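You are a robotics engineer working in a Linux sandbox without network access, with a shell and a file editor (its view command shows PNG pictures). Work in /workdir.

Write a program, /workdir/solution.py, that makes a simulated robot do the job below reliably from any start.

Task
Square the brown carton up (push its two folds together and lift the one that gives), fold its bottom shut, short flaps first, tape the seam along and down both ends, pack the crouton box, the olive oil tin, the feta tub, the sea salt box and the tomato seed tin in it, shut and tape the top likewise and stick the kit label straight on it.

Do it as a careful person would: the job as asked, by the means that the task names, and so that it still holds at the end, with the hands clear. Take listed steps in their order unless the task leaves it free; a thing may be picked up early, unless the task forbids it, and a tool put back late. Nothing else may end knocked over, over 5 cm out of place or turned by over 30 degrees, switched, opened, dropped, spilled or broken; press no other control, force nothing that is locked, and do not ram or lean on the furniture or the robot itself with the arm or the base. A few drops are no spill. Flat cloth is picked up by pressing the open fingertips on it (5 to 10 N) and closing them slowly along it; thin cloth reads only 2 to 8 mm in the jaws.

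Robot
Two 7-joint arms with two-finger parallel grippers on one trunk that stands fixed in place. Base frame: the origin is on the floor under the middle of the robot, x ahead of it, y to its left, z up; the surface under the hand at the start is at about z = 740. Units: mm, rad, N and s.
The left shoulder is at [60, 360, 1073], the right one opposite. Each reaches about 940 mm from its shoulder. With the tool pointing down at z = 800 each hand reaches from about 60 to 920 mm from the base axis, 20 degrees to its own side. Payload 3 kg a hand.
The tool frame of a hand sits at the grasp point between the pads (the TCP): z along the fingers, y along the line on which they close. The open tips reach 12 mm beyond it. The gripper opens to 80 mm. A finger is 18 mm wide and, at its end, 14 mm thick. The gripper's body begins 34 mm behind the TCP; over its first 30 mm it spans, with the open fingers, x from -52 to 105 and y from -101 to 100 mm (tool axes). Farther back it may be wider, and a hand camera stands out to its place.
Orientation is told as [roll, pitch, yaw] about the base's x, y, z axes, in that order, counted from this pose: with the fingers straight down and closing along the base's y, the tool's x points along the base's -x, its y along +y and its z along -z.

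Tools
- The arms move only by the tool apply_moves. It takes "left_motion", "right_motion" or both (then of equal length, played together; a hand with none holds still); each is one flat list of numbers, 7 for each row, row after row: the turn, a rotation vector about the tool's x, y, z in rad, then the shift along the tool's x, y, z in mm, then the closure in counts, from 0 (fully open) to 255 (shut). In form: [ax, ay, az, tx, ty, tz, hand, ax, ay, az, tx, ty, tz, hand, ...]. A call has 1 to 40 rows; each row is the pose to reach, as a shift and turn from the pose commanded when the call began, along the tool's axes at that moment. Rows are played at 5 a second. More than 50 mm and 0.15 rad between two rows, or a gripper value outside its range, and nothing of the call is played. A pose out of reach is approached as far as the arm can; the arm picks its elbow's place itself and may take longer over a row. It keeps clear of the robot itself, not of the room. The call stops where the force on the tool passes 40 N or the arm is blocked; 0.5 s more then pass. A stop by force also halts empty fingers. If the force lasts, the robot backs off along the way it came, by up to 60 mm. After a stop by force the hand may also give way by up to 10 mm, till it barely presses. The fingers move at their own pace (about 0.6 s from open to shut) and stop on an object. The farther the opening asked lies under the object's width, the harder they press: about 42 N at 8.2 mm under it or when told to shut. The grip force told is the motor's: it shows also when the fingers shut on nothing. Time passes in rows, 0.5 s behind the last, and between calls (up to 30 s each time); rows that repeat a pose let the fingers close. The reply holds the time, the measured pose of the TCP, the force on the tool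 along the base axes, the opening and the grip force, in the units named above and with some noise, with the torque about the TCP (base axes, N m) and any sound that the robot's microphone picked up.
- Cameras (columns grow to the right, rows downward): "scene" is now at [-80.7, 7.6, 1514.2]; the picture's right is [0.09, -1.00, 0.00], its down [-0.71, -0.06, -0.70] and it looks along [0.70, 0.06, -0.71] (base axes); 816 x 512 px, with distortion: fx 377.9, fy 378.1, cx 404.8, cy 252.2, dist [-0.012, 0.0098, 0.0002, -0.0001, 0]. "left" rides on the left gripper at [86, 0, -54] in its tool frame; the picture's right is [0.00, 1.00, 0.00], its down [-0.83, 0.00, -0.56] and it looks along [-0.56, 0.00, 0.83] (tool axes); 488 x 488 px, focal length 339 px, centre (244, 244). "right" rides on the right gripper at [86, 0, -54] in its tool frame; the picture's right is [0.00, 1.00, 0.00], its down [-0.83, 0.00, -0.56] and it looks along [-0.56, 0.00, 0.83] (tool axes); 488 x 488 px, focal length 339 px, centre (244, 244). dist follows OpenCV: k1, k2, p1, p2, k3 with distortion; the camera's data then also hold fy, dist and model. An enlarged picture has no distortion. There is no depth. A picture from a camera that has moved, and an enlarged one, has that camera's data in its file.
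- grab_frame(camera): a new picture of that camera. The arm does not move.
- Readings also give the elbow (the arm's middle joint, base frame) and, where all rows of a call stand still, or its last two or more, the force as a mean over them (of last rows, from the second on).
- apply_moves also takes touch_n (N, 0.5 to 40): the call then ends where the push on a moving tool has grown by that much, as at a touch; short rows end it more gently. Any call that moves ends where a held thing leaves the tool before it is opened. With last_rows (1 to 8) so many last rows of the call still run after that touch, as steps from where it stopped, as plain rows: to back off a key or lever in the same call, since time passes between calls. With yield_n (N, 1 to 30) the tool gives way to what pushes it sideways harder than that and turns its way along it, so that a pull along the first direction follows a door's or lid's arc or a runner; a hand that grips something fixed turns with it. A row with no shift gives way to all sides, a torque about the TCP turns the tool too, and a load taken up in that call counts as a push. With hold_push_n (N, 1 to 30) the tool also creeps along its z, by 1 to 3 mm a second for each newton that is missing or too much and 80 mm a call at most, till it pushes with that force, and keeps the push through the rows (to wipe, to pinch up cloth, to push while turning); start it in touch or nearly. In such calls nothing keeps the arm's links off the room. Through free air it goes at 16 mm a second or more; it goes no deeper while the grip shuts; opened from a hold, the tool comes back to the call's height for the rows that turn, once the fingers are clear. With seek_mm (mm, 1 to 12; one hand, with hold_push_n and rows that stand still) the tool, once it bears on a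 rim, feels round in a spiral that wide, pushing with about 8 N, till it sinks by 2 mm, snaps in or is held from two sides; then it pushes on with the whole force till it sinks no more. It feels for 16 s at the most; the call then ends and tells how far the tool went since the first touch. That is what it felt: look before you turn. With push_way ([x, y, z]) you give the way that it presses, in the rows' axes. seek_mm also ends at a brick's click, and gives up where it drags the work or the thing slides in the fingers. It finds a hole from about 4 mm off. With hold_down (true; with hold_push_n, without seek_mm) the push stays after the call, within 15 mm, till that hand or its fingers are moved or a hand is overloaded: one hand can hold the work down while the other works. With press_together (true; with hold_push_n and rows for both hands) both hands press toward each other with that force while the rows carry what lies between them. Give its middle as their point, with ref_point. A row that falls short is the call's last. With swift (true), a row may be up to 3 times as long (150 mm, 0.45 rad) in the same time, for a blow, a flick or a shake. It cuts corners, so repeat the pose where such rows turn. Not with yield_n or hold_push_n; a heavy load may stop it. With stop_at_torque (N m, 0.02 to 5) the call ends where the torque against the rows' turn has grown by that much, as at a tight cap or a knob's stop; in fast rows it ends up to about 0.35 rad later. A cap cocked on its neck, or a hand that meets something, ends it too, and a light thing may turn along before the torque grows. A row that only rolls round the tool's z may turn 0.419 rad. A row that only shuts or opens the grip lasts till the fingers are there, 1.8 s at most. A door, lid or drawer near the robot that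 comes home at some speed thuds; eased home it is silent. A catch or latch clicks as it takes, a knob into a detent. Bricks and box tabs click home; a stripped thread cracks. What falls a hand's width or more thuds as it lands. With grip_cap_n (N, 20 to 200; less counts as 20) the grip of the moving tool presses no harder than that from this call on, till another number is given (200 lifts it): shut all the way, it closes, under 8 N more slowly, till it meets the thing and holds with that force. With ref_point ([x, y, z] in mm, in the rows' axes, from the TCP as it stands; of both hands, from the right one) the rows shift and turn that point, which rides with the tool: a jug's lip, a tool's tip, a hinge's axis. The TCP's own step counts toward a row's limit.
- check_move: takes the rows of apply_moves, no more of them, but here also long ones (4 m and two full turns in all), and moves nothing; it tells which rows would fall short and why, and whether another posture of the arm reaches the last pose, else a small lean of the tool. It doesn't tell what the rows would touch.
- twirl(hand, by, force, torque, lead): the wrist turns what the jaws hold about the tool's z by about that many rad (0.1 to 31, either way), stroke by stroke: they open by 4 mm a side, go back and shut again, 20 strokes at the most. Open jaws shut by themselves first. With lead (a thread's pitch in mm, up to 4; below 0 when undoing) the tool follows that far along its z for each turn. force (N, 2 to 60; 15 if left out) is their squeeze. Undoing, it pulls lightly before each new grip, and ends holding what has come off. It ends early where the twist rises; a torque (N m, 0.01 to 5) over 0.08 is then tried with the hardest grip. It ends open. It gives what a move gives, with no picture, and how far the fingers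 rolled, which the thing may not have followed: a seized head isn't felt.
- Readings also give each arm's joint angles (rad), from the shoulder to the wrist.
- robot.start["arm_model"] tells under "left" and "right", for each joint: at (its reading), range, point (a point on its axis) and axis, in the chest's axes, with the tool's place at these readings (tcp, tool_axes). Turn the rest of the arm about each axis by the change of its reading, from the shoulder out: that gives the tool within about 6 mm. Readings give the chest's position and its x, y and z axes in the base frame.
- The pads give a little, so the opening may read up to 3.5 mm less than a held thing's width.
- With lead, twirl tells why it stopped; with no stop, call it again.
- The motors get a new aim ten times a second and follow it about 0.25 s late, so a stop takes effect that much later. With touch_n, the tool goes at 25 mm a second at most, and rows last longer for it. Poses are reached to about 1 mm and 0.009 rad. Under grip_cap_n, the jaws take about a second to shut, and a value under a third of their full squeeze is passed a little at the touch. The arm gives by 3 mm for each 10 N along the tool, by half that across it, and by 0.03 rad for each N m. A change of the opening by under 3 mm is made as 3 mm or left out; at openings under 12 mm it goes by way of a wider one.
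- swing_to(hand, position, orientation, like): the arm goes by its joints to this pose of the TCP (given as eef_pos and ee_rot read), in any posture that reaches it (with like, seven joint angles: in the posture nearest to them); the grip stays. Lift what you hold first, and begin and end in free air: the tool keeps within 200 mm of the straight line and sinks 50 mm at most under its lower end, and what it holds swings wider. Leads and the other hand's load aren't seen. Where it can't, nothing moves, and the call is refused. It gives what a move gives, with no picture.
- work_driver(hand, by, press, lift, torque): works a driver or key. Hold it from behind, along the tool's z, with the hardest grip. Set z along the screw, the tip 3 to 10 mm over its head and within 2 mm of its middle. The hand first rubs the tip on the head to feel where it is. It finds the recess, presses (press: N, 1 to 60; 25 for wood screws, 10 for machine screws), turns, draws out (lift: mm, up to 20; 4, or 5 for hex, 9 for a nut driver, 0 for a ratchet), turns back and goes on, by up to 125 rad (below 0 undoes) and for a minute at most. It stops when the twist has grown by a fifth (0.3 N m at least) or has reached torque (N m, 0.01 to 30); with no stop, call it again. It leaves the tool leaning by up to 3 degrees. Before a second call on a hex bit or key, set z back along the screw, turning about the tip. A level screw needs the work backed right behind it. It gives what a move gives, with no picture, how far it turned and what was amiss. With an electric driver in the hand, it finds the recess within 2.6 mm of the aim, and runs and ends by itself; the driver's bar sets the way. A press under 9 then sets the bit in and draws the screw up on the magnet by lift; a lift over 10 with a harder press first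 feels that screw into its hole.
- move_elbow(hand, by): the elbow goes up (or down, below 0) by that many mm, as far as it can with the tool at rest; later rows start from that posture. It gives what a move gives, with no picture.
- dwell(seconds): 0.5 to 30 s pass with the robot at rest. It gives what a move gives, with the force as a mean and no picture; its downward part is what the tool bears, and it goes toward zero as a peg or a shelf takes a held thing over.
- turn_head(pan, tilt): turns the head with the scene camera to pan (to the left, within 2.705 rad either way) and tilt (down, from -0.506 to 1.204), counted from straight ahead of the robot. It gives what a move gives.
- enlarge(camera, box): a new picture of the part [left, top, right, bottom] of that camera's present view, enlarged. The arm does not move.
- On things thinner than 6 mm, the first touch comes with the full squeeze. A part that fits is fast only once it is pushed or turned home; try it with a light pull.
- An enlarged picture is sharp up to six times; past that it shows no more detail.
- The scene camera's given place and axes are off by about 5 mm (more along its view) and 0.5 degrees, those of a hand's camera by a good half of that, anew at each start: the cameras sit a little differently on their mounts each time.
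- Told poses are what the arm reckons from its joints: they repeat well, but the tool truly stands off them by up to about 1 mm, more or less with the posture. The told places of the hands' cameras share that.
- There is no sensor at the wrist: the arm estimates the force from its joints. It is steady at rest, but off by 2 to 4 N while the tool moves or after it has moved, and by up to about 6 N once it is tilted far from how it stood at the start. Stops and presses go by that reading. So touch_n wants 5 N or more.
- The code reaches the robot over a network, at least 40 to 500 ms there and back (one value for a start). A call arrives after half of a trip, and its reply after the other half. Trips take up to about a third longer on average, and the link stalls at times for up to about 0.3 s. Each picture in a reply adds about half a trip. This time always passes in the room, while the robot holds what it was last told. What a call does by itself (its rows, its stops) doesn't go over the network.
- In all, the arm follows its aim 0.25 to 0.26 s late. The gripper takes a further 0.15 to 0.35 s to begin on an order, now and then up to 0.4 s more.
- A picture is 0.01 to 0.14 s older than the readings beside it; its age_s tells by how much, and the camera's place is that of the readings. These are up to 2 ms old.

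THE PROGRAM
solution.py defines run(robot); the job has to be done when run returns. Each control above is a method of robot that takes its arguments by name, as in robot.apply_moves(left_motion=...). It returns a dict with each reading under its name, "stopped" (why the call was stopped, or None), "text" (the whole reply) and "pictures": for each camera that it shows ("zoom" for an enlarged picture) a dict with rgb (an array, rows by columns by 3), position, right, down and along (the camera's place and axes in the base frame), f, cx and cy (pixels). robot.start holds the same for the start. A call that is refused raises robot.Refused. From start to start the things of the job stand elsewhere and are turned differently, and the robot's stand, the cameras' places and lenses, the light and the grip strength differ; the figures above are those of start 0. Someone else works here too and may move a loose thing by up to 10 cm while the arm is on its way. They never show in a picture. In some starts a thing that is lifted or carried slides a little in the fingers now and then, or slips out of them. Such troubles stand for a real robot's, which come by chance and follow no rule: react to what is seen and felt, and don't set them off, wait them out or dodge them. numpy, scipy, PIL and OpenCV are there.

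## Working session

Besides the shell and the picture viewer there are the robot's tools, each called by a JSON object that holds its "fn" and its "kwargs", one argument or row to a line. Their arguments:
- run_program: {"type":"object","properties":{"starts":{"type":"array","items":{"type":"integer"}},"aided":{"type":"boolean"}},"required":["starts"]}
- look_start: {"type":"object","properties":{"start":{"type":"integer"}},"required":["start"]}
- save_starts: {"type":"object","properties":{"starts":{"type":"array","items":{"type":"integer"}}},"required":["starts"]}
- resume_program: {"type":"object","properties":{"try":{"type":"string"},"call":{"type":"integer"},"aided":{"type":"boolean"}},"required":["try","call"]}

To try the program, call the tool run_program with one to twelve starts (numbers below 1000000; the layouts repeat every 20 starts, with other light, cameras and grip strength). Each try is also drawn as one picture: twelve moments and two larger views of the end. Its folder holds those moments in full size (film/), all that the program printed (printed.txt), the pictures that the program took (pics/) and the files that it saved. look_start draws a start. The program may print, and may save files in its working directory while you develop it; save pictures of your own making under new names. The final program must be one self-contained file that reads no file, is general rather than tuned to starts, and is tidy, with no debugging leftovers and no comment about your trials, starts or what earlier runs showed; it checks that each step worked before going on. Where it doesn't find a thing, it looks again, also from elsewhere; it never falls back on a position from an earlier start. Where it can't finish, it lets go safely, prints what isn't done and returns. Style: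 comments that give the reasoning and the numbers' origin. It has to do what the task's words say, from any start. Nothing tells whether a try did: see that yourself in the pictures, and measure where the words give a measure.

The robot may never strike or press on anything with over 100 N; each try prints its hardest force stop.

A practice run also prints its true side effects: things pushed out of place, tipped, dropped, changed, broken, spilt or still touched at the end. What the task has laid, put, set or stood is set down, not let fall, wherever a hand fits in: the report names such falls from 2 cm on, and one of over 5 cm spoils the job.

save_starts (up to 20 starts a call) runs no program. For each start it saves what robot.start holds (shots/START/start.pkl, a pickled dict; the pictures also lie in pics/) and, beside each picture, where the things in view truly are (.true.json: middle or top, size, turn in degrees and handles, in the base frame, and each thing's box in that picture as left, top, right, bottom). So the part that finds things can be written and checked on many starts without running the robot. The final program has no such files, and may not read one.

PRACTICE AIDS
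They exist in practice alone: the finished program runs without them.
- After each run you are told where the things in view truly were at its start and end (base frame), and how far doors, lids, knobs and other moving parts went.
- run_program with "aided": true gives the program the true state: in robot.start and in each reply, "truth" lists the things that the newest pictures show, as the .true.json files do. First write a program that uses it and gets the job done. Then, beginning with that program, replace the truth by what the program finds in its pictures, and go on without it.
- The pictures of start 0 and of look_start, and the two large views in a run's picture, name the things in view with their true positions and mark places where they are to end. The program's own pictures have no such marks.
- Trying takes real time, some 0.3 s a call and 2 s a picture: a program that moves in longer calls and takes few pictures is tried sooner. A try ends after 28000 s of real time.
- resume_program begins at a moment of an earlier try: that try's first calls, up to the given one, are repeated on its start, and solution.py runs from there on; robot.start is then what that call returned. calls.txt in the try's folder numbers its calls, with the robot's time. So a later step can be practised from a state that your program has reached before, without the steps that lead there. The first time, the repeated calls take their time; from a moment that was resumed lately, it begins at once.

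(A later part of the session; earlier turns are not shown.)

```bash
cd /workdir && wc -l src/*.py dev/harness.py && cat src/00_head.py src/05_box.py src/10_arm.py
```

```text
    87 src/00_head.py
    41 src/05_box.py
   191 src/10_arm.py
   190 src/20_move.py
   168 src/30_view.py
    89 src/32_fit.py
   245 src/35_find.py
    43 src/38_eyes.py
   302 src/40_steps.py
   190 src/45_plan.py
   194 src/50_job.py
   105 src/55_goods.py
   104 src/60_erect.py
    70 src/65_shut.py
   151 src/67_tape.py
   123 src/70_pack.py
    81 src/75_label.py
     6 src/90_run.py
   104 dev/harness.py
  2484 total
"""Erect, tape, pack and label the brown carton with two arms.

Units are mm, N and degrees unless a name says otherwise. A pose is (position, axes) in the base
frame; a step of a path is (position, axes, jaw opening).
"""
import functools
import itertools

import cv2
import numpy as np
from scipy import ndimage
from scipy.optimize import least_squares
from scipy.sparse import coo_matrix
from scipy.sparse.csgraph import connected_components
from scipy.spatial import cKDTree
from scipy.spatial.distance import cdist
from scipy.spatial.transform import Rotation

HANDS = ('left', 'right')
SIDE = {'left': 1, 'right': -1}
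OTHER = {'left': 'right', 'right': 'left'}
TABLE = 740.0
X, Y, Z = np.eye(3)
DOWN = np.diag([-1.0, 1.0, -1.0])  # tool axes at roll = pitch = yaw = 0


class Unfinished(Exception):
    """A step did not work and cannot be put right."""


def sin(a):
    return np.sin(np.radians(a))


def cos(a):
    return np.cos(np.radians(a))


def turn(axis, a):
    """Rotation by a about base axis 0, 1 or 2; a may be an array."""
    i, j = (axis + 1) % 3, (axis + 2) % 3
    m = np.zeros(np.shape(a) + (3, 3))
    m[..., axis, axis] = 1
    m[..., i, i] = m[..., j, j] = cos(a)
    m[..., j, i] = sin(a)
    m[..., i, j] = -sin(a)
    return m


def rx(a):
    return turn(0, a)


def ry(a):
    return turn(1, a)


def rz(a):
    return turn(2, a)


def norm(v):
    return np.linalg.norm(v, axis=-1)


def unit(v):
    v = np.asarray(v, float)
    return v / norm(v)[..., None]


def wrap(a, period=360):
    return (a + period / 2) % period - period / 2


def axes(z, x):
    """Tool axes with the fingers along z and the camera toward x."""
    z = unit(z)
    x = unit(np.asarray(x, float) - z * np.dot(x, z))
    return np.c_[x, np.cross(z, x), z]


def rotvec(m):
    return Rotation.from_matrix(m).as_rotvec()


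def rotmat(v):
    return Rotation.from_rotvec(v).as_matrix()


class Box:
    """A block: its middle, its axes and its size along them."""

    CORNERS = np.array(list(itertools.product((-1, 1), repeat=3)))

    def __init__(self, centre, axes, size):
        self.centre, self.axes, self.half = np.array(centre, float), axes, np.array(size, float) / 2

    def at(self, local):
        return self.centre + np.asarray(local, float) @ self.axes.T

    def corners(self):
        return self.at(self.CORNERS * self.half)

    def yaw(self):
        return np.degrees(np.arctan2(self.axes[1, 0], self.axes[0, 0]))

    def distance(self, points):
        """How far points lie outside; below 0 inside."""
        e = np.abs((points - self.centre) @ self.axes) - self.half
        return norm(np.maximum(e, 0)) + np.minimum(e.max(-1), 0)

    def hides(self, points, eye):
        """Whether the block lies between the eye and the points; its own outline stays seen."""
        a, d = (eye - self.centre) @ self.axes, (points - eye) @ self.axes + 1e-9
        half = np.maximum(self.half - 0.7, 0.05)
        t0, t1 = (-half - a) / d, (half - a) / d
        enter, leave = np.minimum(t0, t1).max(-1), np.maximum(t0, t1).min(-1)
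        return (enter < leave) & (enter < 1) & (leave > 0)

    def edges(self, foot=True):
        """The edges as pairs of ends; without those that stand on the table unless foot."""
        ends = [(a, b) for a, b in itertools.combinations(self.CORNERS, 2)
                if np.abs(a - b).sum() == 2 and (foot or a[2] + b[2] > -2)]
        return self.at(np.array(ends) * self.half)


def standing(xy, yaw, size, foot=TABLE):
    return Box([xy[0], xy[1], foot + size[2] / 2], rz(yaw), size)


# ---------------------------------------------------------------------------------------------
# The arms' geometry. It is that of the right arm with all joints at 0, as the arm model of the
# robot tells it; the left arm is its mirror image. Joint angles are in rad.

LIMITS = np.array([[-2.86, 2.86], [-1.73, 1.73], [-2.86, 2.86], [0.1, 3.04], [-2.86, 2.86], [-0.58, 3.12],
                   [-3.65, 2.08]])
SHOULDER = np.array([60, -360, 1073.0])
UPPER_ARM, FOREARM, WRIST = np.array([[82.5, 0, 316], [-82.5, 0, 384], [-88, 0, 207.1]])
MIRROR = {'left': np.diag([1.0, -1, 1]), 'right': np.eye(3)}

# The hand in its tool axes, as the robot's description and the pictures show it.
HAND_BOXES = [Box((0, 0, -71), np.eye(3), (44, 202, 74)),      # body
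              Box((-41, 0, -61), np.eye(3), (22, 34, 38)),     # the black box on its back
              Box((89, 0, -63), np.eye(3), (32, 32, 34)),      # camera
              Box((48, 0, -66), np.eye(3), (52, 16, 20))]      # the camera's stalk
HAND_BALLS = np.array([[0, 0, -5, 22], [0, 40, -15, 27], [0, -40, -15, 27], [0, 72, -70, 46], [0, -72, -70, 46],
                       [-5, 0, -68, 52], [89, 0, -63, 28]], float)


def skin(box, pitch=14):
    """Points on the faces of a block."""
    p = np.stack(np.meshgrid(*[np.linspace(-1, 1, int(2 * h / pitch) + 2) for h in box.half]), -1).reshape(-1, 3)
    return box.at(p[np.abs(p).max(1) == 1] * box.half)


HAND_SKIN = np.concatenate([skin(b) for b in HAND_BOXES])


def finger(opening, side):
    """A finger is 18 wide; it is 14 thick at its tip and flares to 26."""
    return np.array([(x, side * (opening / 2 + y * thick), z) for z, thick in ((12, 14), (-6, 20), (-25, 26), (-34, 26))
                     for x in (-9, 9) for y in (0, 1)])


def hand_points(step):
    p, r, opening = step
    return p + np.concatenate([HAND_SKIN, finger(opening, 1), finger(opening, -1)]) @ r.T


def link_axes(q):
    a = np.degrees(q)
    upper = rz(a[..., 0]) @ ry(a[..., 1]) @ rz(a[..., 2])
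    fore = upper @ ry(a[..., 3])
    rolled = fore @ rz(a[..., 4])
    wrist = rolled @ ry(a[..., 5])
    return upper, fore, rolled, wrist, wrist @ rz(a[..., 6])


def tool_pose(q, hand):
    upper, fore, _, wrist, tool = link_axes(q)
    m = MIRROR[hand]
    return (SHOULDER + upper @ UPPER_ARM + fore @ FOREARM + wrist @ WRIST) @ m, m @ tool @ m


def postures(step, hand):
    """Joint angles that reach a pose: four in closed form for each angle of the last joint."""
    m, q7 = MIRROR[hand], np.arange(LIMITS[6, 0] + 0.03, LIMITS[6, 1], 0.04)
    wrist = m @ step[1] @ m @ rz(-np.degrees(q7))
    w = m @ step[0] - SHOULDER - wrist @ WRIST
    a, b = norm(UPPER_ARM), norm(FOREARM)
    found = []
    with np.errstate(invalid='ignore'):
        q4 = (np.arccos(((w * w).sum(-1) - a * a - b * b) / (2 * a * b))
              + np.arctan2(UPPER_ARM[0], UPPER_ARM[2]) - np.arctan2(FOREARM[0], FOREARM[2]))
        u, v = FOREARM + UPPER_ARM @ ry(np.degrees(q4)), np.einsum('nji,nj->ni', wrist, w)
        for bend in (1, -1):
            reach = bend * np.sqrt(u[:, 0] ** 2 - v[:, 1] ** 2)
            q5 = np.arctan2(0, u[:, 0]) - np.arctan2(v[:, 1], reach)
            q6 = np.arctan2(reach, u[:, 2]) - np.arctan2(v[:, 0], v[:, 2])
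            upper = wrist @ ry(-np.degrees(q6)) @ rz(-np.degrees(q5)) @ ry(-np.degrees(q4))
            for s in (1, -1):
                found.append(np.stack([np.arctan2(s * upper[:, 1, 2], s * upper[:, 0, 2]),
                                       s * np.arccos(np.clip(upper[:, 2, 2], -1, 1)),
                                       np.arctan2(s * upper[:, 2, 1], -s * upper[:, 2, 0]), q4, q5, q6, q7], -1))
    middle = LIMITS.mean(1)
    q = middle + wrap(np.concatenate(found) - middle, 2 * np.pi)
    return q[joint_margin(q) > 0]


def joint_margin(q):
    return np.nan_to_num(np.minimum(q - LIMITS[:, 0], LIMITS[:, 1] - q).min(-1), nan=-1)


ARM_RADII = np.array([62, 62, 62, 58, 58, 60, 60, 52, 42, 42, 54, 54, 50, 48, 48, 48, 48], float)


def arm_balls(q, hand):
    """Middles of the balls (ARM_RADII) that cover upper arm, elbow, forearm and wrist."""
    upper, fore, rolled, wrist, _ = link_axes(q)
    elbow = SHOULDER + upper @ UPPER_ARM
    joint = elbow + fore @ FOREARM
    parts = [(SHOULDER + 0 * elbow, upper, [(0, 0, 120), (0, 0, 190), (0, 0, 250)]),
             (elbow, upper, [(0, -55, 0), (0, 55, 0)]),
             (joint, rolled, [(0, 0, -290), (0, 0, -230), (0, 35, -170), (0, 80, -120), (0, 80, -70), (0, 40, 0),
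                              (0, 76, 0), (0, 0, 0)]),
             (joint, wrist, [(-88, 0, t) for t in (-30, 3, 35, 70)])]
    return np.concatenate([o[..., None, :] + np.array(p, float) @ np.swapaxes(r, -1, -2) for o, r, p in parts],
                          -2) @ MIRROR[hand]


def all_balls(q, hand, load):
    """Middles and radii of the balls that cover the arm, the hand and its load (tool axes)."""
    p, r = tool_pose(q, hand)
    carried = np.r_[HAND_BALLS, load]
    return (np.concatenate([arm_balls(q, hand), p[..., None, :] + carried[:, :3] @ np.swapaxes(r, -1, -2)], -2),
            np.r_[ARM_RADII, carried[:, 3]])


def ball_gap(centres, radii, boxes, other=None):
    """The least room between the balls of an arm and the table, the robot and the blocks."""
    x, y, z = np.moveaxis(centres, -1, 0)
    # Toward the sides the table holds things up to 110 mm high that are not looked at.
    gap = z - TABLE - np.clip((np.abs(y) + radii - 560) * 1.5, 0, 110)
    gap = np.minimum(gap, np.hypot(x + 110, y) - 90)  # trunk and head
    post = np.hypot(x - SHOULDER[0], np.abs(y) + SHOULDER[1]) - 72 + np.maximum(0, z - 1130)  # under the shoulders
    gap[..., 10:] = np.minimum(gap, post)[..., 10:]
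    for box in boxes:
        gap = np.minimum(gap, box.distance(centres))
    if other is not None:
        gap = np.minimum(gap, (norm(centres[..., None, :] - other[0]) - other[1]).min(-1))
    gap = (gap - radii).min(-1)
    n = len(ARM_RADII)
    if len(radii) > n:  # the hand against its own upper arm
        own = norm(centres[..., n:, None, :] - centres[..., None, :7, :]) - radii[n:, None] - radii[:7]
        gap = np.minimum(gap, own.min((-1, -2)))
    return gap


def chains(path, hand, boxes):
    """For each posture at the first step: the best worst margin along the path from it.

    The margin is the distance from the joints' limits in rad, or the arm's room in units of
    100 mm. No joint may jump by over 0.55 rad from one step to the next.
    """
    later, worst = None, None
    for step in path[::-1]:
        q = postures(step, hand)
        if not len(q):
            return q, np.zeros(0)
        margin = np.minimum(joint_margin(q), ball_gap(arm_balls(q, hand), ARM_RADII, boxes) / 100)
        if later is not None:
            jump = cdist(q, later, 'chebyshev')
            margin = np.minimum(margin, np.where(jump < 0.55, worst, -1).max(1))
        later, worst = q, margin
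    return later, worst


def route(start, goal, gap, need):
    """Corners of a way through joint space that keeps this much room, or None."""
    rng = np.random.default_rng(need)
    ends = gap(np.array([start, goal]))

    def free(a, b):
        q = np.linspace(a, b, int(np.abs(b - a).max() / 0.04) + 2)
        # Near its ends the way cannot have more room than they have.
        least = np.minimum(ends[0] - 3 + 40 * np.abs(q - start).max(1), ends[1] - 3 + 40 * np.abs(q - goal).max(1))
        return (gap(q) >= np.minimum(need, least)).all()

    def nearby(count, *spreads):
        q = start + (goal - start) * rng.random((count, 1)) + rng.normal(0, rng.choice(spreads, (count, 1)), (count, 7))
        return np.clip(q, LIMITS[:, 0] + 0.1, LIMITS[:, 1] - 0.1)

    if free(start, goal):
        return [start, goal]
    # One corner mostly does. The shortest ways, for the tool and for the joints, are tried first.
    corners = nearby(2000, 0.1, 0.2, 0.4)
    corners = corners[gap(corners) > need]
    length = sum(norm(tool_pose(corners, 'right')[0] - tool_pose(q, 'right')[0]) + 100 * norm(corners - q)
                 for q in (start, goal))
    for q in corners[length.argsort()[:400:2]]:
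        if free(start, q) and free(q, goal):
            return [start, q, goal]
    trees = [[start]], [[goal]]  # else two trees grow till they meet; a branch is its whole way from the root
    for i, q in enumerate(nearby(4000, 0.3, 0.9)):
        mine, theirs = trees[i % 2], trees[1 - i % 2]
        branch = mine[norm(np.array([b[-1] for b in mine]) - q).argmin()]
        q = branch[-1] + (q - branch[-1]) * min(1, 0.8 / norm(q - branch[-1]))
        if not free(branch[-1], q):
            continue
        mine.append(branch + [q])
        rest = theirs[norm(np.array([b[-1] for b in theirs]) - q).argmin()]
        if free(q, rest[-1]):
            way = (mine[-1] + rest[::-1])[::1 - 2 * (i % 2)]
            corners, at = [start], 0
            while at < len(way) - 1:
                at = next(j for j in range(len(way) - 1, at, -1) if j == at + 1 or free(way[at], way[j]))
                corners.append(way[at])
            return corners
    return None
```

```bash
cd /workdir && cat src/20_move.py src/30_view.py
```

```text
# ---------------------------------------------------------------------------------------------
# Moving

FAST, SLOW, CREEP = 45, 11, 3  # mm a row. A knock rises by about 5 N for each mm a row.
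NO_LOAD = np.zeros((0, 4))
EASY = np.array([0.3, 0.2, 0.1, 2.0, 0, 1.2, 0])  # elbow up, forearm not twisted


class Stopped(Exception):
    """A move did not get to its end."""


def shifted(step, by, opening=None):
    return step[0] + by, step[1], step[2] if opening is None else opening


def back(step, by, opening=None):
    """The step drawn back along the fingers."""
    return shifted(step, -by * step[1][:, 2], opening)


def between(a, b, part):
    return a[0] + (b[0] - a[0]) * part, a[1] @ rotmat(rotvec(a[1].T @ b[1]) * part), b[2]


def distance(a, b):
    """Shift (mm) and turn (rad) between two poses."""
    return norm(b[0] - a[0]), norm(rotvec(a[1].T @ b[1]))


def filled(paths, pace, turning=None):
    """Paths of equal length with steps put in, so that none is longer than the pace."""
    turning = turning or min(0.14, max(0.05, pace / 130))
    out = [[p[0]] for p in paths]
    for i in range(1, len(paths[0])):
        n = max(int(np.ceil(max(s / pace, t / turning, 1e-3))) for s, t in (distance(p[i - 1], p[i]) for p in paths))
        for o, p in zip(out, paths):
            o += [between(p[i - 1], p[i], k / n) for k in range(1, n + 1)]
    return out


class Arms:
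    """Keeps each hand's aim, as rows are counted from it, and the last readings."""

    def __init__(self, robot):
        self.robot, self.reading = robot, robot.start
        self.aim = {h: (*self.pose(h), 80) for h in HANDS}
        self.load = {h: NO_LOAD for h in HANDS}
        self.heard = ''

    def pose(self, hand):
        turned = Rotation.from_euler('xyz', self.reading[hand + '_ee_rot']).as_matrix()
        return np.array(self.reading[hand + '_eef_pos'], float), turned @ DOWN

    def joints(self, hand):
        return np.array(self.reading[hand + '_joint angles'], float)

    def force(self, hand):
        return np.array(self.reading[hand + '_ft_force'], float)

    def opening(self, hand):
        return self.reading[hand + '_opening']

    def balls(self, hand):
        return all_balls(self.joints(hand), hand, self.load[hand])

    def anchor(self, *hands):
        """Count from where a free hand really is; that takes out its sag and its lag."""
        for h in hands:
            self.aim[h] = (*self.pose(h), self.aim[h][2])

    def take(self, reply):
        self.reading = reply
        self.heard += ' '.join(t for t in reply['text'].split('\n') if t.startswith('heard'))

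    def rows(self, hand, steps):
        p0, r0, _ = self.aim[hand]
        return [float(v) for p, r, opening in steps
                for v in (*rotvec(r0.T @ r), *(r0.T @ (p - p0)), round(255 * (1 - opening / 80)))]

    def move(self, pace=SLOW, rest=1, touch=None, cap=None, **paths):
        """Take one hand or both through their steps. With touch, tells whether a touch ended it."""
        hands = list(paths)
        steps = filled([[self.aim[h]] + list(paths[h]) for h in hands], pace)
        steps = [s[1:] + s[-1:] * rest for s in steps]
        options = {k: v for k, v in (('touch_n', touch), ('grip_cap_n', cap)) if v}
        for i in range(0, len(steps[0]), 40):
            part = {h: s[i:i + 40] for h, s in zip(hands, steps)}
            self.take(self.robot.apply_moves(**{h + '_motion': self.rows(h, s) for h, s in part.items()}, **options))
            self.aim.update({h: s[-1] for h, s in part.items()})
            why = self.reading['stopped']
            if not why and any(np.greater(distance(self.pose(h), self.aim[h]), (16, 0.12)).any() for h in hands):
                why = 'out of reach'
            if why:
                self.anchor(*hands)
                if touch and 'as much as was asked' in why:
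                    return True
                raise Stopped(why)
        return False

    def jaws(self, cap=None, rest=3, **openings):
        self.move(rest=rest, cap=cap, **{h: [shifted(self.aim[h], 0, o)] for h, o in openings.items()})

    def press(self, force, reach, rest=None, **ways):
        """Feel forward, each hand along its way, till it pushes with the force; False if none is met.

        The arms give by about 0.3 mm for each newton. rest: the forces that were read in free air.
        """
        rest, gone = rest or {h: self.force(h) for h in ways}, dict.fromkeys(ways, 0.0)
        for _ in range(25):
            lack = {h: force + (self.force(h) - rest[h]) @ way for h, way in ways.items()}
            if all(-0.5 * force < miss < 0.15 * force for miss in lack.values()):
                return True
            if max(gone.values()) > reach:
                break
            step = {h: np.clip(0.28 * miss, -3, 3) for h, miss in lack.items()}
            gone = {h: gone[h] + step[h] for h in ways}
            self.move(CREEP, **{h: [shifted(self.aim[h], step[h] * way)] for h, way in ways.items()})
        return False

    def settle(self, limit, **goals):
        """Make up for the arms' give: aim beyond the goals, by up to the limit, till they are reached."""
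        for _ in range(4):
            miss = {h: goal[0] - self.pose(h)[0] for h, goal in goals.items()}
            if max(norm(m) for m in miss.values()) < 1:
                break
            for h, goal in goals.items():
                beyond = self.aim[h][0] + miss[h] - goal[0]
                miss[h] = shifted(goal, beyond * min(1, limit / (norm(beyond) + 1e-6)))
            self.move(CREEP, **{h: [step] for h, step in miss.items()})

    def nudge(self, pace=SLOW, **shifts):
        self.move(pace, **{h: [shifted(self.aim[h], by)] for h, by in shifts.items()})

    def ease(self, pace=SLOW, **paths):
        """Move in free air as far as it goes: the steps need not be reached."""
        for hand, path in paths.items():
            try:
                self.move(pace, **{hand: path})
            except Stopped as why:
                if 'left the tool' in str(why):
                    raise

    def lift(self, level, *hands):
        self.ease(FAST, **{h: [shifted(self.aim[h], Z * (level - self.aim[h][0][2]))] for h in hands
                           if self.aim[h][0][2] < level})

    def swing(self, hand, goal):
        """Go to a posture. swing_to takes only ways on which the tool goes nearly straight, so go in legs."""
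        at = self.joints(hand)
        todo = list(np.linspace(at, goal, int(np.abs(goal - at).max() / 0.9) + 2)[1:])
        while todo:
            p, r = tool_pose(todo[0], hand)
            try:
                self.take(self.robot.swing_to(hand=hand, position=p.tolist(), like=todo[0].tolist(),
                                              orientation=Rotation.from_matrix(r @ DOWN).as_euler('xyz').tolist()))
            except self.robot.Refused:
                if np.abs(todo[0] - at).max() < 0.2:
                    return False
                todo.insert(0, (at + todo[0]) / 2)
                continue
            self.anchor(hand)
            if self.reading['stopped']:
                raise Stopped(self.reading['stopped'])
            at = todo.pop(0)
        return True

    def travel(self, hand, path, boxes):
        """Go to the path's first step, round the blocks, in a posture that suits the whole path."""
        other = self.balls(OTHER[hand])
        q, margin = chains(filled([path], 60, 0.25)[0], hand, boxes)
        if not len(q) or margin.max() <= 0:
            raise Stopped(f'no posture of the {hand} arm fits')

        def gap(q):
            return ball_gap(*all_balls(q, hand, self.load[hand]), boxes, other)

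        worth = np.minimum(np.minimum(margin, 0.3), gap(q) / 50 + 0.1) - 0.04 * norm(q - EASY)
        goal = q[(worth - 0.04 * norm(q - self.joints(hand))).argmax()]
        for need in (30, 55, 80, 15):  # where the robot refuses a way, it wants more room from itself
            way = route(self.joints(hand), goal, gap, need)
            if way and all(self.swing(hand, corner) for corner in way[1:]):
                break
        else:
            if norm(self.joints(hand) - goal) > 0.5:
                raise Stopped(f'no free way for the {hand} arm')
        self.move(**{hand: [path[0]]})
        self.anchor(hand)


# ---------------------------------------------------------------------------------------------
# Pictures and cameras

class View:
    """A picture with its camera. The mount's error, once known, is taken off the told place."""

    def __init__(self, picture, camera):
        self.camera = camera
        self.rgb = np.ascontiguousarray(picture['rgb'])
        self.f = picture['f']
        self.centre = np.array([picture['cx'], picture['cy']])
        self.told = (np.array(picture['position'], float),
                     Rotation.from_matrix(np.c_[picture['right'], picture['down'], picture['along']]).as_matrix())
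        self.eye, self.axes = self.told
        self.size = np.array(self.rgb.shape[1::-1])
        self.smooth = cv2.GaussianBlur(self.rgb.astype(np.uint16) * 256, (0, 0), 0.7)
        self.screen = np.zeros(self.rgb.shape[:2], np.uint8)  # 1 where the robot is in the way
        self.cast = 0

    def tint(self, cast):
        self.cast = cast
        return self

    def light(self, uv):
        """The logarithm of red, green and blue: an edge then has the same step in sun and in shade."""
        return np.log(sample(self.smooth, uv) / np.float32(256) + 25)

    def hsv(self, points):
        """Hue, saturation and value at points in the room."""
        rgb = sample(self.smooth, self.project(points)) / np.float32(255 * 256)
        h, s, v = np.moveaxis(cv2.cvtColor(rgb.reshape(1, -1, 3), cv2.COLOR_RGB2HSV).reshape(rgb.shape), -1, 0)
        return h - self.cast, s, v

    def mount(self, error):
        """error: shift (mm) and rotation vector (rad) in the camera's own axes."""
        eye, a = self.told
        self.eye, self.axes = eye + a @ error[:3], a @ rotmat(error[3:])
        return self

    def project(self, points):
        d = (np.asarray(points, float) - self.eye) @ self.axes
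        return self.centre + self.f * d[..., :2] / np.maximum(d[..., 2:], 1e-3)

    def rays(self, uv):
        d = (np.asarray(uv, float) - self.centre) / self.f
        return unit(np.concatenate([d, np.ones_like(d[..., :1])], -1) @ self.axes.T)

    def inside(self, uv, rim=2):
        return ((uv >= rim) & (uv <= self.size - rim)).all(-1)

    def shows(self, points, boxes=()):
        """Whether points are in the picture, and hidden neither by the robot nor by the boxes."""
        uv = self.project(points)
        seen = self.inside(uv, 3) & (sample(self.screen, uv) < 0.5)
        for box in boxes:
            seen &= ~box.hides(points, self.eye)
        return seen


def sample(image, uv):
    """Bilinear values of an image at points of any shape; the border is repeated."""
    flat = (np.asarray(uv) - PIXEL).reshape(-1, 2).astype(np.float32)
    count = len(flat)
    flat = np.concatenate([flat, np.zeros((-count % 1024, 2), np.float32)]).reshape(-1, 1024, 2)
    out = cv2.remap(image, flat, None, cv2.INTER_LINEAR, borderMode=cv2.BORDER_REPLICATE)
    return out.reshape((-1,) + image.shape[2:])[:count].reshape(np.shape(uv)[:-1] + image.shape[2:])


PIXEL = 0.5  # picture coordinates count from the corner of the first pixel, arrays from its middle


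def plane_grid(x0, x1, y0, y1, step, z):
    gx, gy = np.meshgrid(np.arange(x0, x1, step), np.arange(y0, y1, step), indexing='ij')
    return np.stack([gx, gy, np.full(gx.shape, float(z))], -1)


def shared_marks(views):
    """Marks that pictures have in common: each mark's picture and place in it, and pairs of marks."""
    step, level = 1.25, TABLE + 30
    sift = cv2.SIFT_create(2000, contrastThreshold=0.015)
    places, codes = [], []
    for v in views:
        # Seen from straight above, a mark looks the same from every camera.
        ray = v.rays(v.size / 2)
        x, y, _ = v.eye + ray * (level - v.eye[2]) / ray[2]
        grid = plane_grid(max(200, x - 350), x + 350, y - 420, y + 420, step, level)
        top = sample(cv2.cvtColor(v.rgb, cv2.COLOR_RGB2GRAY), v.project(grid))
        keys, code = sift.detectAndCompute(top, cv2.erode(v.shows(grid).astype(np.uint8), np.ones((9, 9))))
        places.append(grid[0, 0] + step * np.array([(k.pt[1], k.pt[0], 0) for k in keys]).reshape(-1, 3))
        codes.append(code)
    first = np.cumsum([0] + [len(p) for p in places])
    pairs = []
    for i, j in itertools.combinations(range(len(views)), 2):
        if norm(views[i].eye - views[j].eye) < 30 or min(len(places[i]), len(places[j])) < 2:
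            continue
        gap = (codes[i] ** 2).sum(1)[:, None] + (codes[j] ** 2).sum(1) - 2 * codes[i] @ codes[j].T
        gap[cdist(places[i], places[j]) > 90] = 400 ** 2  # more than the parallax of any of the things
        best, (least, second) = gap.argmin(1), np.partition(gap, 1, 1)[:, :2].T
        sure = (least < 0.55 * second) & (least < 250 ** 2) & (gap.argmin(0)[best] == np.arange(len(best)))
        pairs += [(first[i] + k, first[j] + best[k]) for k in np.flatnonzero(sure)]
    return (np.repeat(np.arange(len(views)), np.diff(first)),
            np.concatenate([v.project(p) for v, p in zip(views, places)]), np.array(pairs).reshape(-1, 2))


def calibrate(views):
    """How each camera sits on its mount; the views are corrected by it.

    The rays to one mark must meet. The hands move by known amounts between the pictures, which
    fixes the scale and the place of the whole.
    """
    picture, uv, pairs = shared_marks(views)
    cameras = sorted({v.camera for v in views})
    # The sizes of the errors, as the robot's description gives them.
    spread = np.array([[5, 5, 8, .009, .009, .009] if c == 'scene' else [3, 3, 3, .005, .005, .005] for c in cameras])

    def rays(x, marks):
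        eye, ray = np.zeros((2,) + marks.shape + (3,))
        for n, v in enumerate(views):
            v.mount((x.reshape(-1, 6) * spread)[cameras.index(v.camera)])
            mine = picture[marks] == n
            eye[mine], ray[mine] = v.eye, v.rays(uv[marks[mine]])
        return eye, ray

    def pair_miss(x):
        eye, ray = rays(x, pairs)
        return ((eye[:, 1] - eye[:, 0]) * unit(np.cross(ray[:, 0], ray[:, 1]))).sum(1)[:, None]

    def solve(miss, x, softs):
        for soft in softs:  # wrong matches are weighed down step by step
            weight = 1 / (1 + (norm(miss(x)) / soft) ** 2)
            weight *= np.sqrt(min(1, 600 / (weight ** 2).sum())) / soft  # many marks share one error of the arm
            x = least_squares(lambda x: np.r_[(miss(x) * weight[:, None]).ravel(), x], x, max_nfev=3).x
        return x

    x = solve(pair_miss, np.zeros(spread.size), (6, 3))
    # A mark in three or more pictures also fixes depth, which a pair leaves free.
    good = pairs[norm(pair_miss(x)) < 3]
    _, track = connected_components(coo_matrix((np.ones(len(good)), good.T), (len(uv),) * 2), directed=False)
    length = np.bincount(track)
    pictures = np.bincount(np.unique(np.c_[track, picture], axis=0)[:, 0])
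    marks = np.flatnonzero(((length >= 3) & (length == pictures))[track])
    track = np.unique(track[marks], return_inverse=True)[1]

    def track_miss(x):
        eye, ray = rays(x, marks)
        across = np.eye(3) - ray[:, :, None] * ray[:, None]
        a, b = np.zeros((track.max() + 1, 3, 3)), np.zeros((track.max() + 1, 3, 1))
        np.add.at(a, track, across)
        np.add.at(b, track, across @ eye[..., None])
        return (across @ (np.linalg.solve(a, b)[track] - eye[..., None]))[..., 0]

    x = solve(track_miss, x, (4, 2, 1, 0.7, 0.7))
    rays(x, marks)
    return dict(zip(cameras, x.reshape(-1, 6) * spread))


WOOD = 25  # the table's hue; each camera's colour cast is taken off so that it shows this


def tints(views):
    """By how much each camera shifts the hue of the wood, which covers most of the table."""
    grid, hues = plane_grid(440, 760, -700, 700, 8.0, TABLE), {}
    for v in views:
        h, s, _ = v.hsv(grid)
        hues.setdefault(v.camera, []).extend(h[v.shows(grid) & (h > 10) & (h < 48) & (s > 0.2)])
    return {camera: np.percentile(h, 30) - WOOD if h else 0 for camera, h in hues.items()}
```

```bash
cd /workdir && cat src/32_fit.py src/35_find.py
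```

```text
def colour(view, points, hue, width, pale=0.2):
    """0 to 1: how well the picture has this hue at the points. Glare only takes saturation away."""
    h, s, _ = view.hsv(points)
    return np.clip(2 - 2 * np.abs(wrap(h - hue)) / width, 0, 1) * np.clip(s / pale - 0.5, 0, 1)


def whiteness(view, points, dark=0.45):
    _, s, v = view.hsv(points)
    return np.clip(2.5 - s / 0.1, 0, 1) * np.clip((v - dark) / 0.2, 0, 1)


def mean_of_views(views, points, measure, boxes=()):
    """Mean of measure(view, points) over the pictures that show each point; 0 where none does."""
    total, count = np.zeros((2,) + points.shape[:-1], np.float32)
    for v in views:
        seen = v.shows(points, boxes)
        if seen.any():
            total[seen] += measure(v, points[seen])
            count += seen
    return total / np.maximum(count, 1)


def fit(model, guess, spread, views, others=(), pitch=7.0, rounds=(1, 0.3, 0.1)):
    """Lay a model's edges on the edges in the pictures.

    model(numbers) gives edges (pairs of ends) and the blocks that can hide them. The numbers are
    sought within about twice the spread. Returns them and the share of the seen edges that lie on
    an edge of a picture.
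    """
    x, spread = np.array(guess, float), np.array(spread, float)
    rng = np.random.default_rng(0)
    ends = model(x)[0]
    counts = np.maximum(1, norm(ends[:, 1] - ends[:, 0]) // pitch).astype(int)
    which = np.repeat(np.arange(len(ends)), counts)
    part = np.concatenate([(np.arange(n) + 0.5) / n for n in counts])[:, None]
    half, quality = 40, 0.0  # a profile across an edge has 2 * half + 1 samples

    def points(numbers):
        e, blocks = model(numbers)
        return e[which, 0] * (1 - part) + e[which, 1] * part, unit(e[which, 1] - e[which, 0]), blocks

    for scale in rounds:
        p, along, blocks = points(x)
        moved = [points(x + 0.01 * d)[0] for d in np.diag(spread * scale)]
        slopes, peaks, steps = [], [], []
        for v in views:
            seen = v.shows(p, list(blocks) + list(others))
            uv = v.project(p[seen])
            tangent = v.project(p[seen] + along[seen]) - uv
            # An edge seen end on tells nothing.
            long = norm(tangent) > 0.3 * v.f / norm(p[seen] - v.eye)
            if long.sum() < 4:
                continue
            seen[seen], uv, tangent = long, uv[long], unit(tangent[long])
            across = tangent[:, ::-1] * [1, -1]
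            slope = np.stack([((v.project(m[seen]) - uv) * across).sum(1) for m in moved], 1) / 0.01
            step = max(0.25, 2.5 * np.percentile(norm(slope), 90) / half)
            line = uv[:, None] + across[:, None] * (np.arange(-half, half + 1) * step)[:, None]
            shift = across[:, None] * max(0.8, step * 0.6)
            jump = sum(v.light(line + shift + t * tangent[:, None]) - v.light(line - shift + t * tangent[:, None])
                       for t in (-2, 0, 2)) / 3
            strength = norm(jump)
            crest = strength >= ndimage.maximum_filter1d(strength, 3, axis=1)
            peaks.append(crest * strength ** 2 / (strength ** 2 + 0.12 ** 2))
            slopes.append(slope / step)
            steps.append(np.full(len(slope), step))
        if not slopes:
            return x, 0.0
        slopes, peaks, steps = np.concatenate(slopes), np.concatenate(peaks), np.concatenate(steps)
        rows, reach = np.arange(len(slopes)), np.arange(-12, 13)
        width = 4.0 if scale == rounds[-1] else 2.5
        pull = np.exp(ndimage.grey_dilation(np.log(peaks + 1e-4), structure=-0.5 * (reach[None] / width) ** 2))
        pull[:, [0, -1]] = pull.mean()

        def score(d):
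            at = np.clip(d @ slopes.T + half, 0, 2 * half - 1e-6)
            i = at.astype(int)
            return (pull[rows, i] * (i + 1 - at) + pull[rows, i + 1] * (at - i)).mean(1)

        # Draw trials, then draw again round the best of them, ever closer.
        trials = np.r_[np.zeros((1, len(x))), rng.normal(0, 1, (500 if scale == 1 else 150, len(x)))]
        for size in (0.4, 0.25, 0.15, 0.08, 0.04, 0.02):
            best = trials[np.argsort(-score(trials))[:6]]
            trials = np.r_[best, np.repeat(best, 20, 0) + rng.normal(0, size, (120, len(x)))]
        scores = score(trials)
        x, quality = x + trials[scores.argmax()] * spread * scale, scores.max()
    return x, quality


# ---------------------------------------------------------------------------------------------
# The things of the job. Sizes were measured in pictures from several sides.

# Length, width and height; hue, its tolerance and the saturation that counts. Feta is white.
GOODS = {
    'crouton box': ((100, 54, 40), (39, 18, 0.42)),
    'olive oil tin': ((90, 50, 32), (95, 36, 0.2)),
    'feta tub': ((70, 52, 36), None),
    'sea salt box': ((70, 46, 32), (211, 30, 0.2)),
    'tomato seed tin': ((60, 42, 22), (3, 18, 0.13)),
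}
WHOLE_TABLE = (220, 900, -760, 760)


def near(xy, reach):
    return xy[0] - reach, xy[0] + reach, xy[1] - reach, xy[1] + reach


def line(*points):
    p = np.array(points, float)
    return np.stack([p[:-1], p[1:]], 1)


def ring(centre, radius, count):
    """A level circle as a polygon whose sides cut it evenly."""
    a = np.linspace(0, 360, count + 1)
    return line(*(np.array(centre) + radius / cos(180 / count) ** (2 / 3) * np.c_[cos(a), sin(a), 0 * a]))


def oblong(cells, middle, size):
    return (np.abs(cells - middle) - np.array(size) / 2).max(-1)


def match(layers, grid, reach, yaws, count=3):
    """The best places (x, y, yaw, score) for shapes that are filled and have a bare rim.

    layers: pairs of a map over the grid and a function that gives the distance from the shape.
    """
    step = grid[1, 0, 0] - grid[0, 0, 0]
    n = int((reach + 16) / step)
    cells = np.stack(np.meshgrid(*[np.arange(-n, n + 1) * step] * 2, indexing='ij'), -1)
    scores = np.zeros((len(yaws),) + grid.shape[:2], np.float32)
    for (i, yaw), (image, shape) in itertools.product(enumerate(yaws), layers):
        out = shape(cells @ rz(yaw)[:2, :2])
        fill, rim = out < 0, (out > 4) & (out < 16)
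        kernel = (fill / fill.sum() - rim / rim.sum()).astype(np.float32)
        scores[i] += cv2.filter2D(image, -1, kernel, borderType=cv2.BORDER_CONSTANT) / len(layers)
    best, turned, found = scores.max(0), scores.argmax(0), []
    for _ in range(count):
        i = np.unravel_index(best.argmax(), best.shape)
        found.append((*grid[i][:2], yaws[turned[i]], best[i]))
        best[norm(grid[..., :2] - grid[i][:2]) < 50] = -1
    return [f for f in found if f[3] > max(0.08, 0.25 * found[0][3])]


def best_fit(model, places, spread, views, others, least, turns=(0,), pitch=7.0):
    """The numbers (x, y, yaw) of the place where both colour and edges agree best, or None; and how well."""
    best, top = None, 0
    for (*guess, filled), extra in itertools.product(places, turns):
        x, quality = fit(model, np.add(guess, (0, 0, extra)), spread, views, others, pitch)
        if DEBUG: DEBUG.append((quality, filled))  # DEV
        if quality > least and quality * min(filled / 0.2, 1) > top:
            best, top = x, quality * min(filled / 0.2, 1)
    return best, top


DEBUG = []  # DEV


def good_model(size, foot):
    def model(x):
        # Edges are rounded by about 1 mm, and a frame is printed 2.5 mm inside the top's outline.
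        box = standing(x, x[2], np.subtract(size, (1.6, 1.6, 0.4)), foot)
        frame = np.array([(1, 1), (1, -1), (-1, -1), (-1, 1), (1, 1)]) * (np.array(size[:2]) / 2 - 2.5)
        return np.concatenate([box.edges(), line(*box.at(np.c_[frame, [size[2] / 2] * 5]))]), [box]

    return model


def find_good(name, views, area, others=(), feet=(TABLE,)):
    """The block of one of the goods, or None. It stands at one of these levels, on whichever face."""
    (length, width, height), hue = GOODS[name]
    if name == 'crouton box' and TABLE not in feet:
        hue = 29, 18, 0.65  # in the carton's brown light only its saturation tells it from the card
    best, top = None, 0
    for size, foot in itertools.product(((length, width, height), (length, height, width), (width, height, length)), feet):
        grid = plane_grid(*area, 4.0, foot + size[2])
        image = mean_of_views(views, grid, (lambda v, p: colour(v, p, *hue)) if hue else whiteness, others)
        for box in others:
            image[box.distance(grid - Z * size[2] / 2) < -3] = 0
        places = match([(image, lambda c: oblong(c, 0, size[:2]))], grid, np.hypot(*size[:2]) / 2, np.arange(0, 180, 10), 5)
        places = [p for p in places if TABLE in feet or p[3] > 0.3]  # the carton's shades pass for red
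        # The sides have the top's colour, so a squat box can seem turned by a quarter.
        x, quality = best_fit(good_model(size, foot), places, (5, 5, 7), views, others, 0.48, (0, 90))
        quality += 0.05 * (size[2] == height)  # it seldom lies otherwise than flat
        if x is not None and quality > top:
            best, top = standing(x, x[2], size, foot), quality
        if top > 0.7:
            break
    return best


# The flat carton in its own axes: the flaps for the bottom toward -x, the folds at y = +-206.5.
# Seen from above are a short wall (left of the slots at y = 35) and a long wall.
FLAT_EDGES = np.concatenate([
    line((-48, 206.5, 746), (48, 206.5, 746)), line((-48, -206.5, 752), (48, -206.5, 752)),
    *[line((55 * s, -202.6, 752.6), (137.3 * s, -202.6, 752.6), (137.3 * s, 33, 752.6), (55 * s, 33, 752.6))
      for s in (1, -1)],
    *[line((55 * s, 203, 747), (133.7 * s, 203, 747), (133.7 * s, 37, 752.6), (55 * s, 37, 752.6)) for s in (1, -1)]])


def flat_block(flat):
    return standing(flat, flat[2], (275, 413, 13))


def card(view, points):
    """Card is some 12 degrees yellower than the wood."""
    return colour(view, points, WOOD + 13, 9, 0.14)


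def find_flat(views, area, others=()):
    """Middle and yaw of the flat carton, or None."""
    grid = plane_grid(*area, 6.0, TABLE + 10)
    image = mean_of_views(views, grid, card, others)
    places = match([(image, lambda c: oblong(c, 0, (272, 410)))], grid, 250, np.arange(-90, 90, 4), 2)
    return best_fit(lambda x: (FLAT_EDGES @ rz(x[2]).T + [x[0], x[1], 0], []), places, (7, 7, 2.5), views, others,
                    0.5, pitch=12)[0]


# The tape gun lies on its side plate. Its axes: the origin in the middle of the roller, x from the
# handle to the roller, y toward the roll and the blade, z up from the plate.
GUN_LEVEL = TABLE + 29
ROLL = np.array([-105, 60.0])
HANDLE = Box((-230.5, 32.7, 0), np.eye(3), (129, 21, 30))
GUN_EDGES = np.concatenate([ring((*ROLL, 24.5), 37, 16), ring((*ROLL, 24.5), 54.3, 20), ring((0, 0, 26), 12.4, 8),
                            HANDLE.edges(False)])
GUN_BOXES = [Box((*ROLL, 0), rz(a), (101, 42, 50)) for a in (0, 45, 90, 135)] + [
    Box((*ROLL, 0), np.eye(3), (28, 28, 58)), Box(HANDLE.centre, np.eye(3), (132, 24, 34)),
    Box((-35, 15, 0), rz(-20), (100, 36, 54)), Box((-130, 35, -27), np.eye(3), (135, 50, 4))]

GUN_BALLS = np.array([[0, 0, 0, 35], [*ROLL, 0, 62], [-50, 25, 0, 45], [-220, 33, 0, 25], [-275, 33, 0, 25]])


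def gun_boxes(origin, frame):
    return [Box(origin + frame @ b.centre, frame @ b.axes, 2 * b.half) for b in GUN_BOXES]


def find_gun(views, area, others=()):
    """The gun's origin and axes as it lies on the table, or None. Hub and handle are mint green."""
    grid = plane_grid(*area, 4.0, GUN_LEVEL + 20)
    image = mean_of_views(views, grid, lambda v, p: colour(v, p, 142, 36, 0.1), others)
    layers = [(image, lambda c: norm(c) - 37), (image, lambda c: oblong(c, HANDLE.centre[:2] - ROLL, (129, 22)))]

    def origin(x):
        return np.array([x[0], x[1], GUN_LEVEL]) - rz(x[2]) @ [*ROLL, 0]

    def model(x):
        o, frame = origin(x), rz(x[2])
        return o + GUN_EDGES @ frame.T, [Box(o + frame @ HANDLE.centre, frame, 2 * HANDLE.half)]

    x = best_fit(model, match(layers, grid, 200, np.arange(-180, 180, 5), 2), (4, 4, 3), views, others, 0.45)[0]
    return None if x is None else (origin(x), rz(x[2]))


# The label lies on its feeder, x from its free end to its green band; the feeder's middle is 26 mm
# along x from the label's.
LABEL_LEVEL = TABLE + 75
LABEL_EDGES = np.concatenate([line((35, 38.5, 0), (-57.5, 38.5, 0), (-57.5, -38.5, 0), (35, -38.5, 0), (35, 38.5, 0)),
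                              line((35, 38.5, 0), (57.5, 38.5, 0), (57.5, -38.5, 0), (35, -38.5, 0))])


def find_label(views, area, others=()):
    """Middle and yaw of the label on its feeder, or None."""
    grid = plane_grid(*area, 4.0, LABEL_LEVEL)
    layers = [(mean_of_views(views, grid, whiteness, others), lambda c: oblong(c, (-11, 0), (92, 76))),
              (mean_of_views(views, grid, lambda v, p: colour(v, p, 112, 40, 0.15), others),
               lambda c: oblong(c, (46, 0), (22, 76)))]
    return best_fit(lambda x: (LABEL_EDGES @ rz(x[2]).T + [x[0], x[1], LABEL_LEVEL], []),
                    match(layers, grid, 70, np.arange(-180, 180, 8)), (4, 4, 5), views, others, 0.5)[0]


def label_boxes(label):
    """The label and its feeder."""
    return [standing(label, label[2], (116, 78, 3), LABEL_LEVEL - 2),
            standing(label[:2] + (rz(label[2]) @ [26, 0, 0])[:2], label[2], (118, 120, 75))]


def find_front(views, others):
    """x of the table's front edge. The scene camera also sees the lower edge of the 30 mm top."""
    def model(x):
        top = Box((x[0] + 300, 0, TABLE - 15), rz(x[1]), (600, 1000, 30))
        return np.concatenate([line(top.at((-300, -450, z)), top.at((-300, 450, z))) for z in (-15, 15)]), [top]

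    fits = [fit(model, (x, 0), (12, 0.5), views, others, 25, (1, 0.2)) for x in range(220, 500, 40)]

    def wood(x):
        grid = plane_grid(x - 20, x + 20, -450, 450, 10.0, TABLE)
        return mean_of_views(views, grid, lambda v, p: colour(v, p, WOOD, 14, 0.12), others).mean()

    return max(fits, key=lambda f: f[1] + wood(f[0][0] + 30) - wood(f[0][0] - 50))[0][0]


def leaflet_box(x):
    """The leaflet is an A3 sheet that leans back by 27 degrees; x tells its foot's middle and its yaw."""
    frame = rz(x[2]) @ ry(27)
    return Box(np.r_[x[:2], TABLE + 2] + frame @ (60, 0, 148.5), frame, (120, 420, 297))


def find_leaflet(views, front):
    """The block of the leaflet and its stand, or None."""
    def model(x):
        return line(*leaflet_box(x).at(np.array([(-1, 1, 1), (-1, 1, -1), (-1, -1, -1), (-1, -1, 1), (-1, 1, 1)])
                                       * (60, 210, 148.5))), []

    # From the robot's head the sheet covers the table behind its foot. The wall, as white, is 700 mm back.
    grid = plane_grid(front + 250, front + 620, -600, 600, 8.0, TABLE)
    image = mean_of_views([v for v in views if v.camera == 'scene'], grid, lambda v, p: whiteness(v, p, 0.2))
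    places = match([(image, lambda c: oblong(c, (30, 0), (60, 440)))], grid, 230, np.arange(-21, 22, 3), 6)
    x = best_fit(model, places, (8, 12, 2), views, (), 0.4, pitch=15)[0]
    return None if x is None else leaflet_box(x)


def find_clutter(views, known, front):
    """Points over the things on the table that are no part of the job: no picture shows wood there."""
    grid = plane_grid(front + 20, 900, -850, 850, 5.0, TABLE)
    bare, seen = np.zeros((2,) + grid.shape[:2], bool)
    for v in views:
        shown = v.shows(grid)
        _, s, light = v.hsv(grid)
        bare |= shown & (colour(v, grid, WOOD + 1, 9, 0.12) > 0.8) & (s < 0.6) & (light > 0.2)
        seen |= shown
    for box in known:
        bare |= box.distance(grid + Z) < 25
    return grid[::2, ::2][ndimage.binary_opening(seen & ~bare, np.ones((5, 5)))[::2, ::2]]


# For each thing: how to find it, the blocks that it fills, and how far it reaches from the first one.
THINGS = {
    'flat carton': (find_flat, lambda flat: [flat_block(flat)], 260),
    'tape gun': (find_gun, lambda gun: gun_boxes(*gun), 210),
    'kit label': (find_label, label_boxes, 80),
    **{name: (functools.partial(find_good, name), lambda box: [box], 70) for name in GOODS},
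}
```

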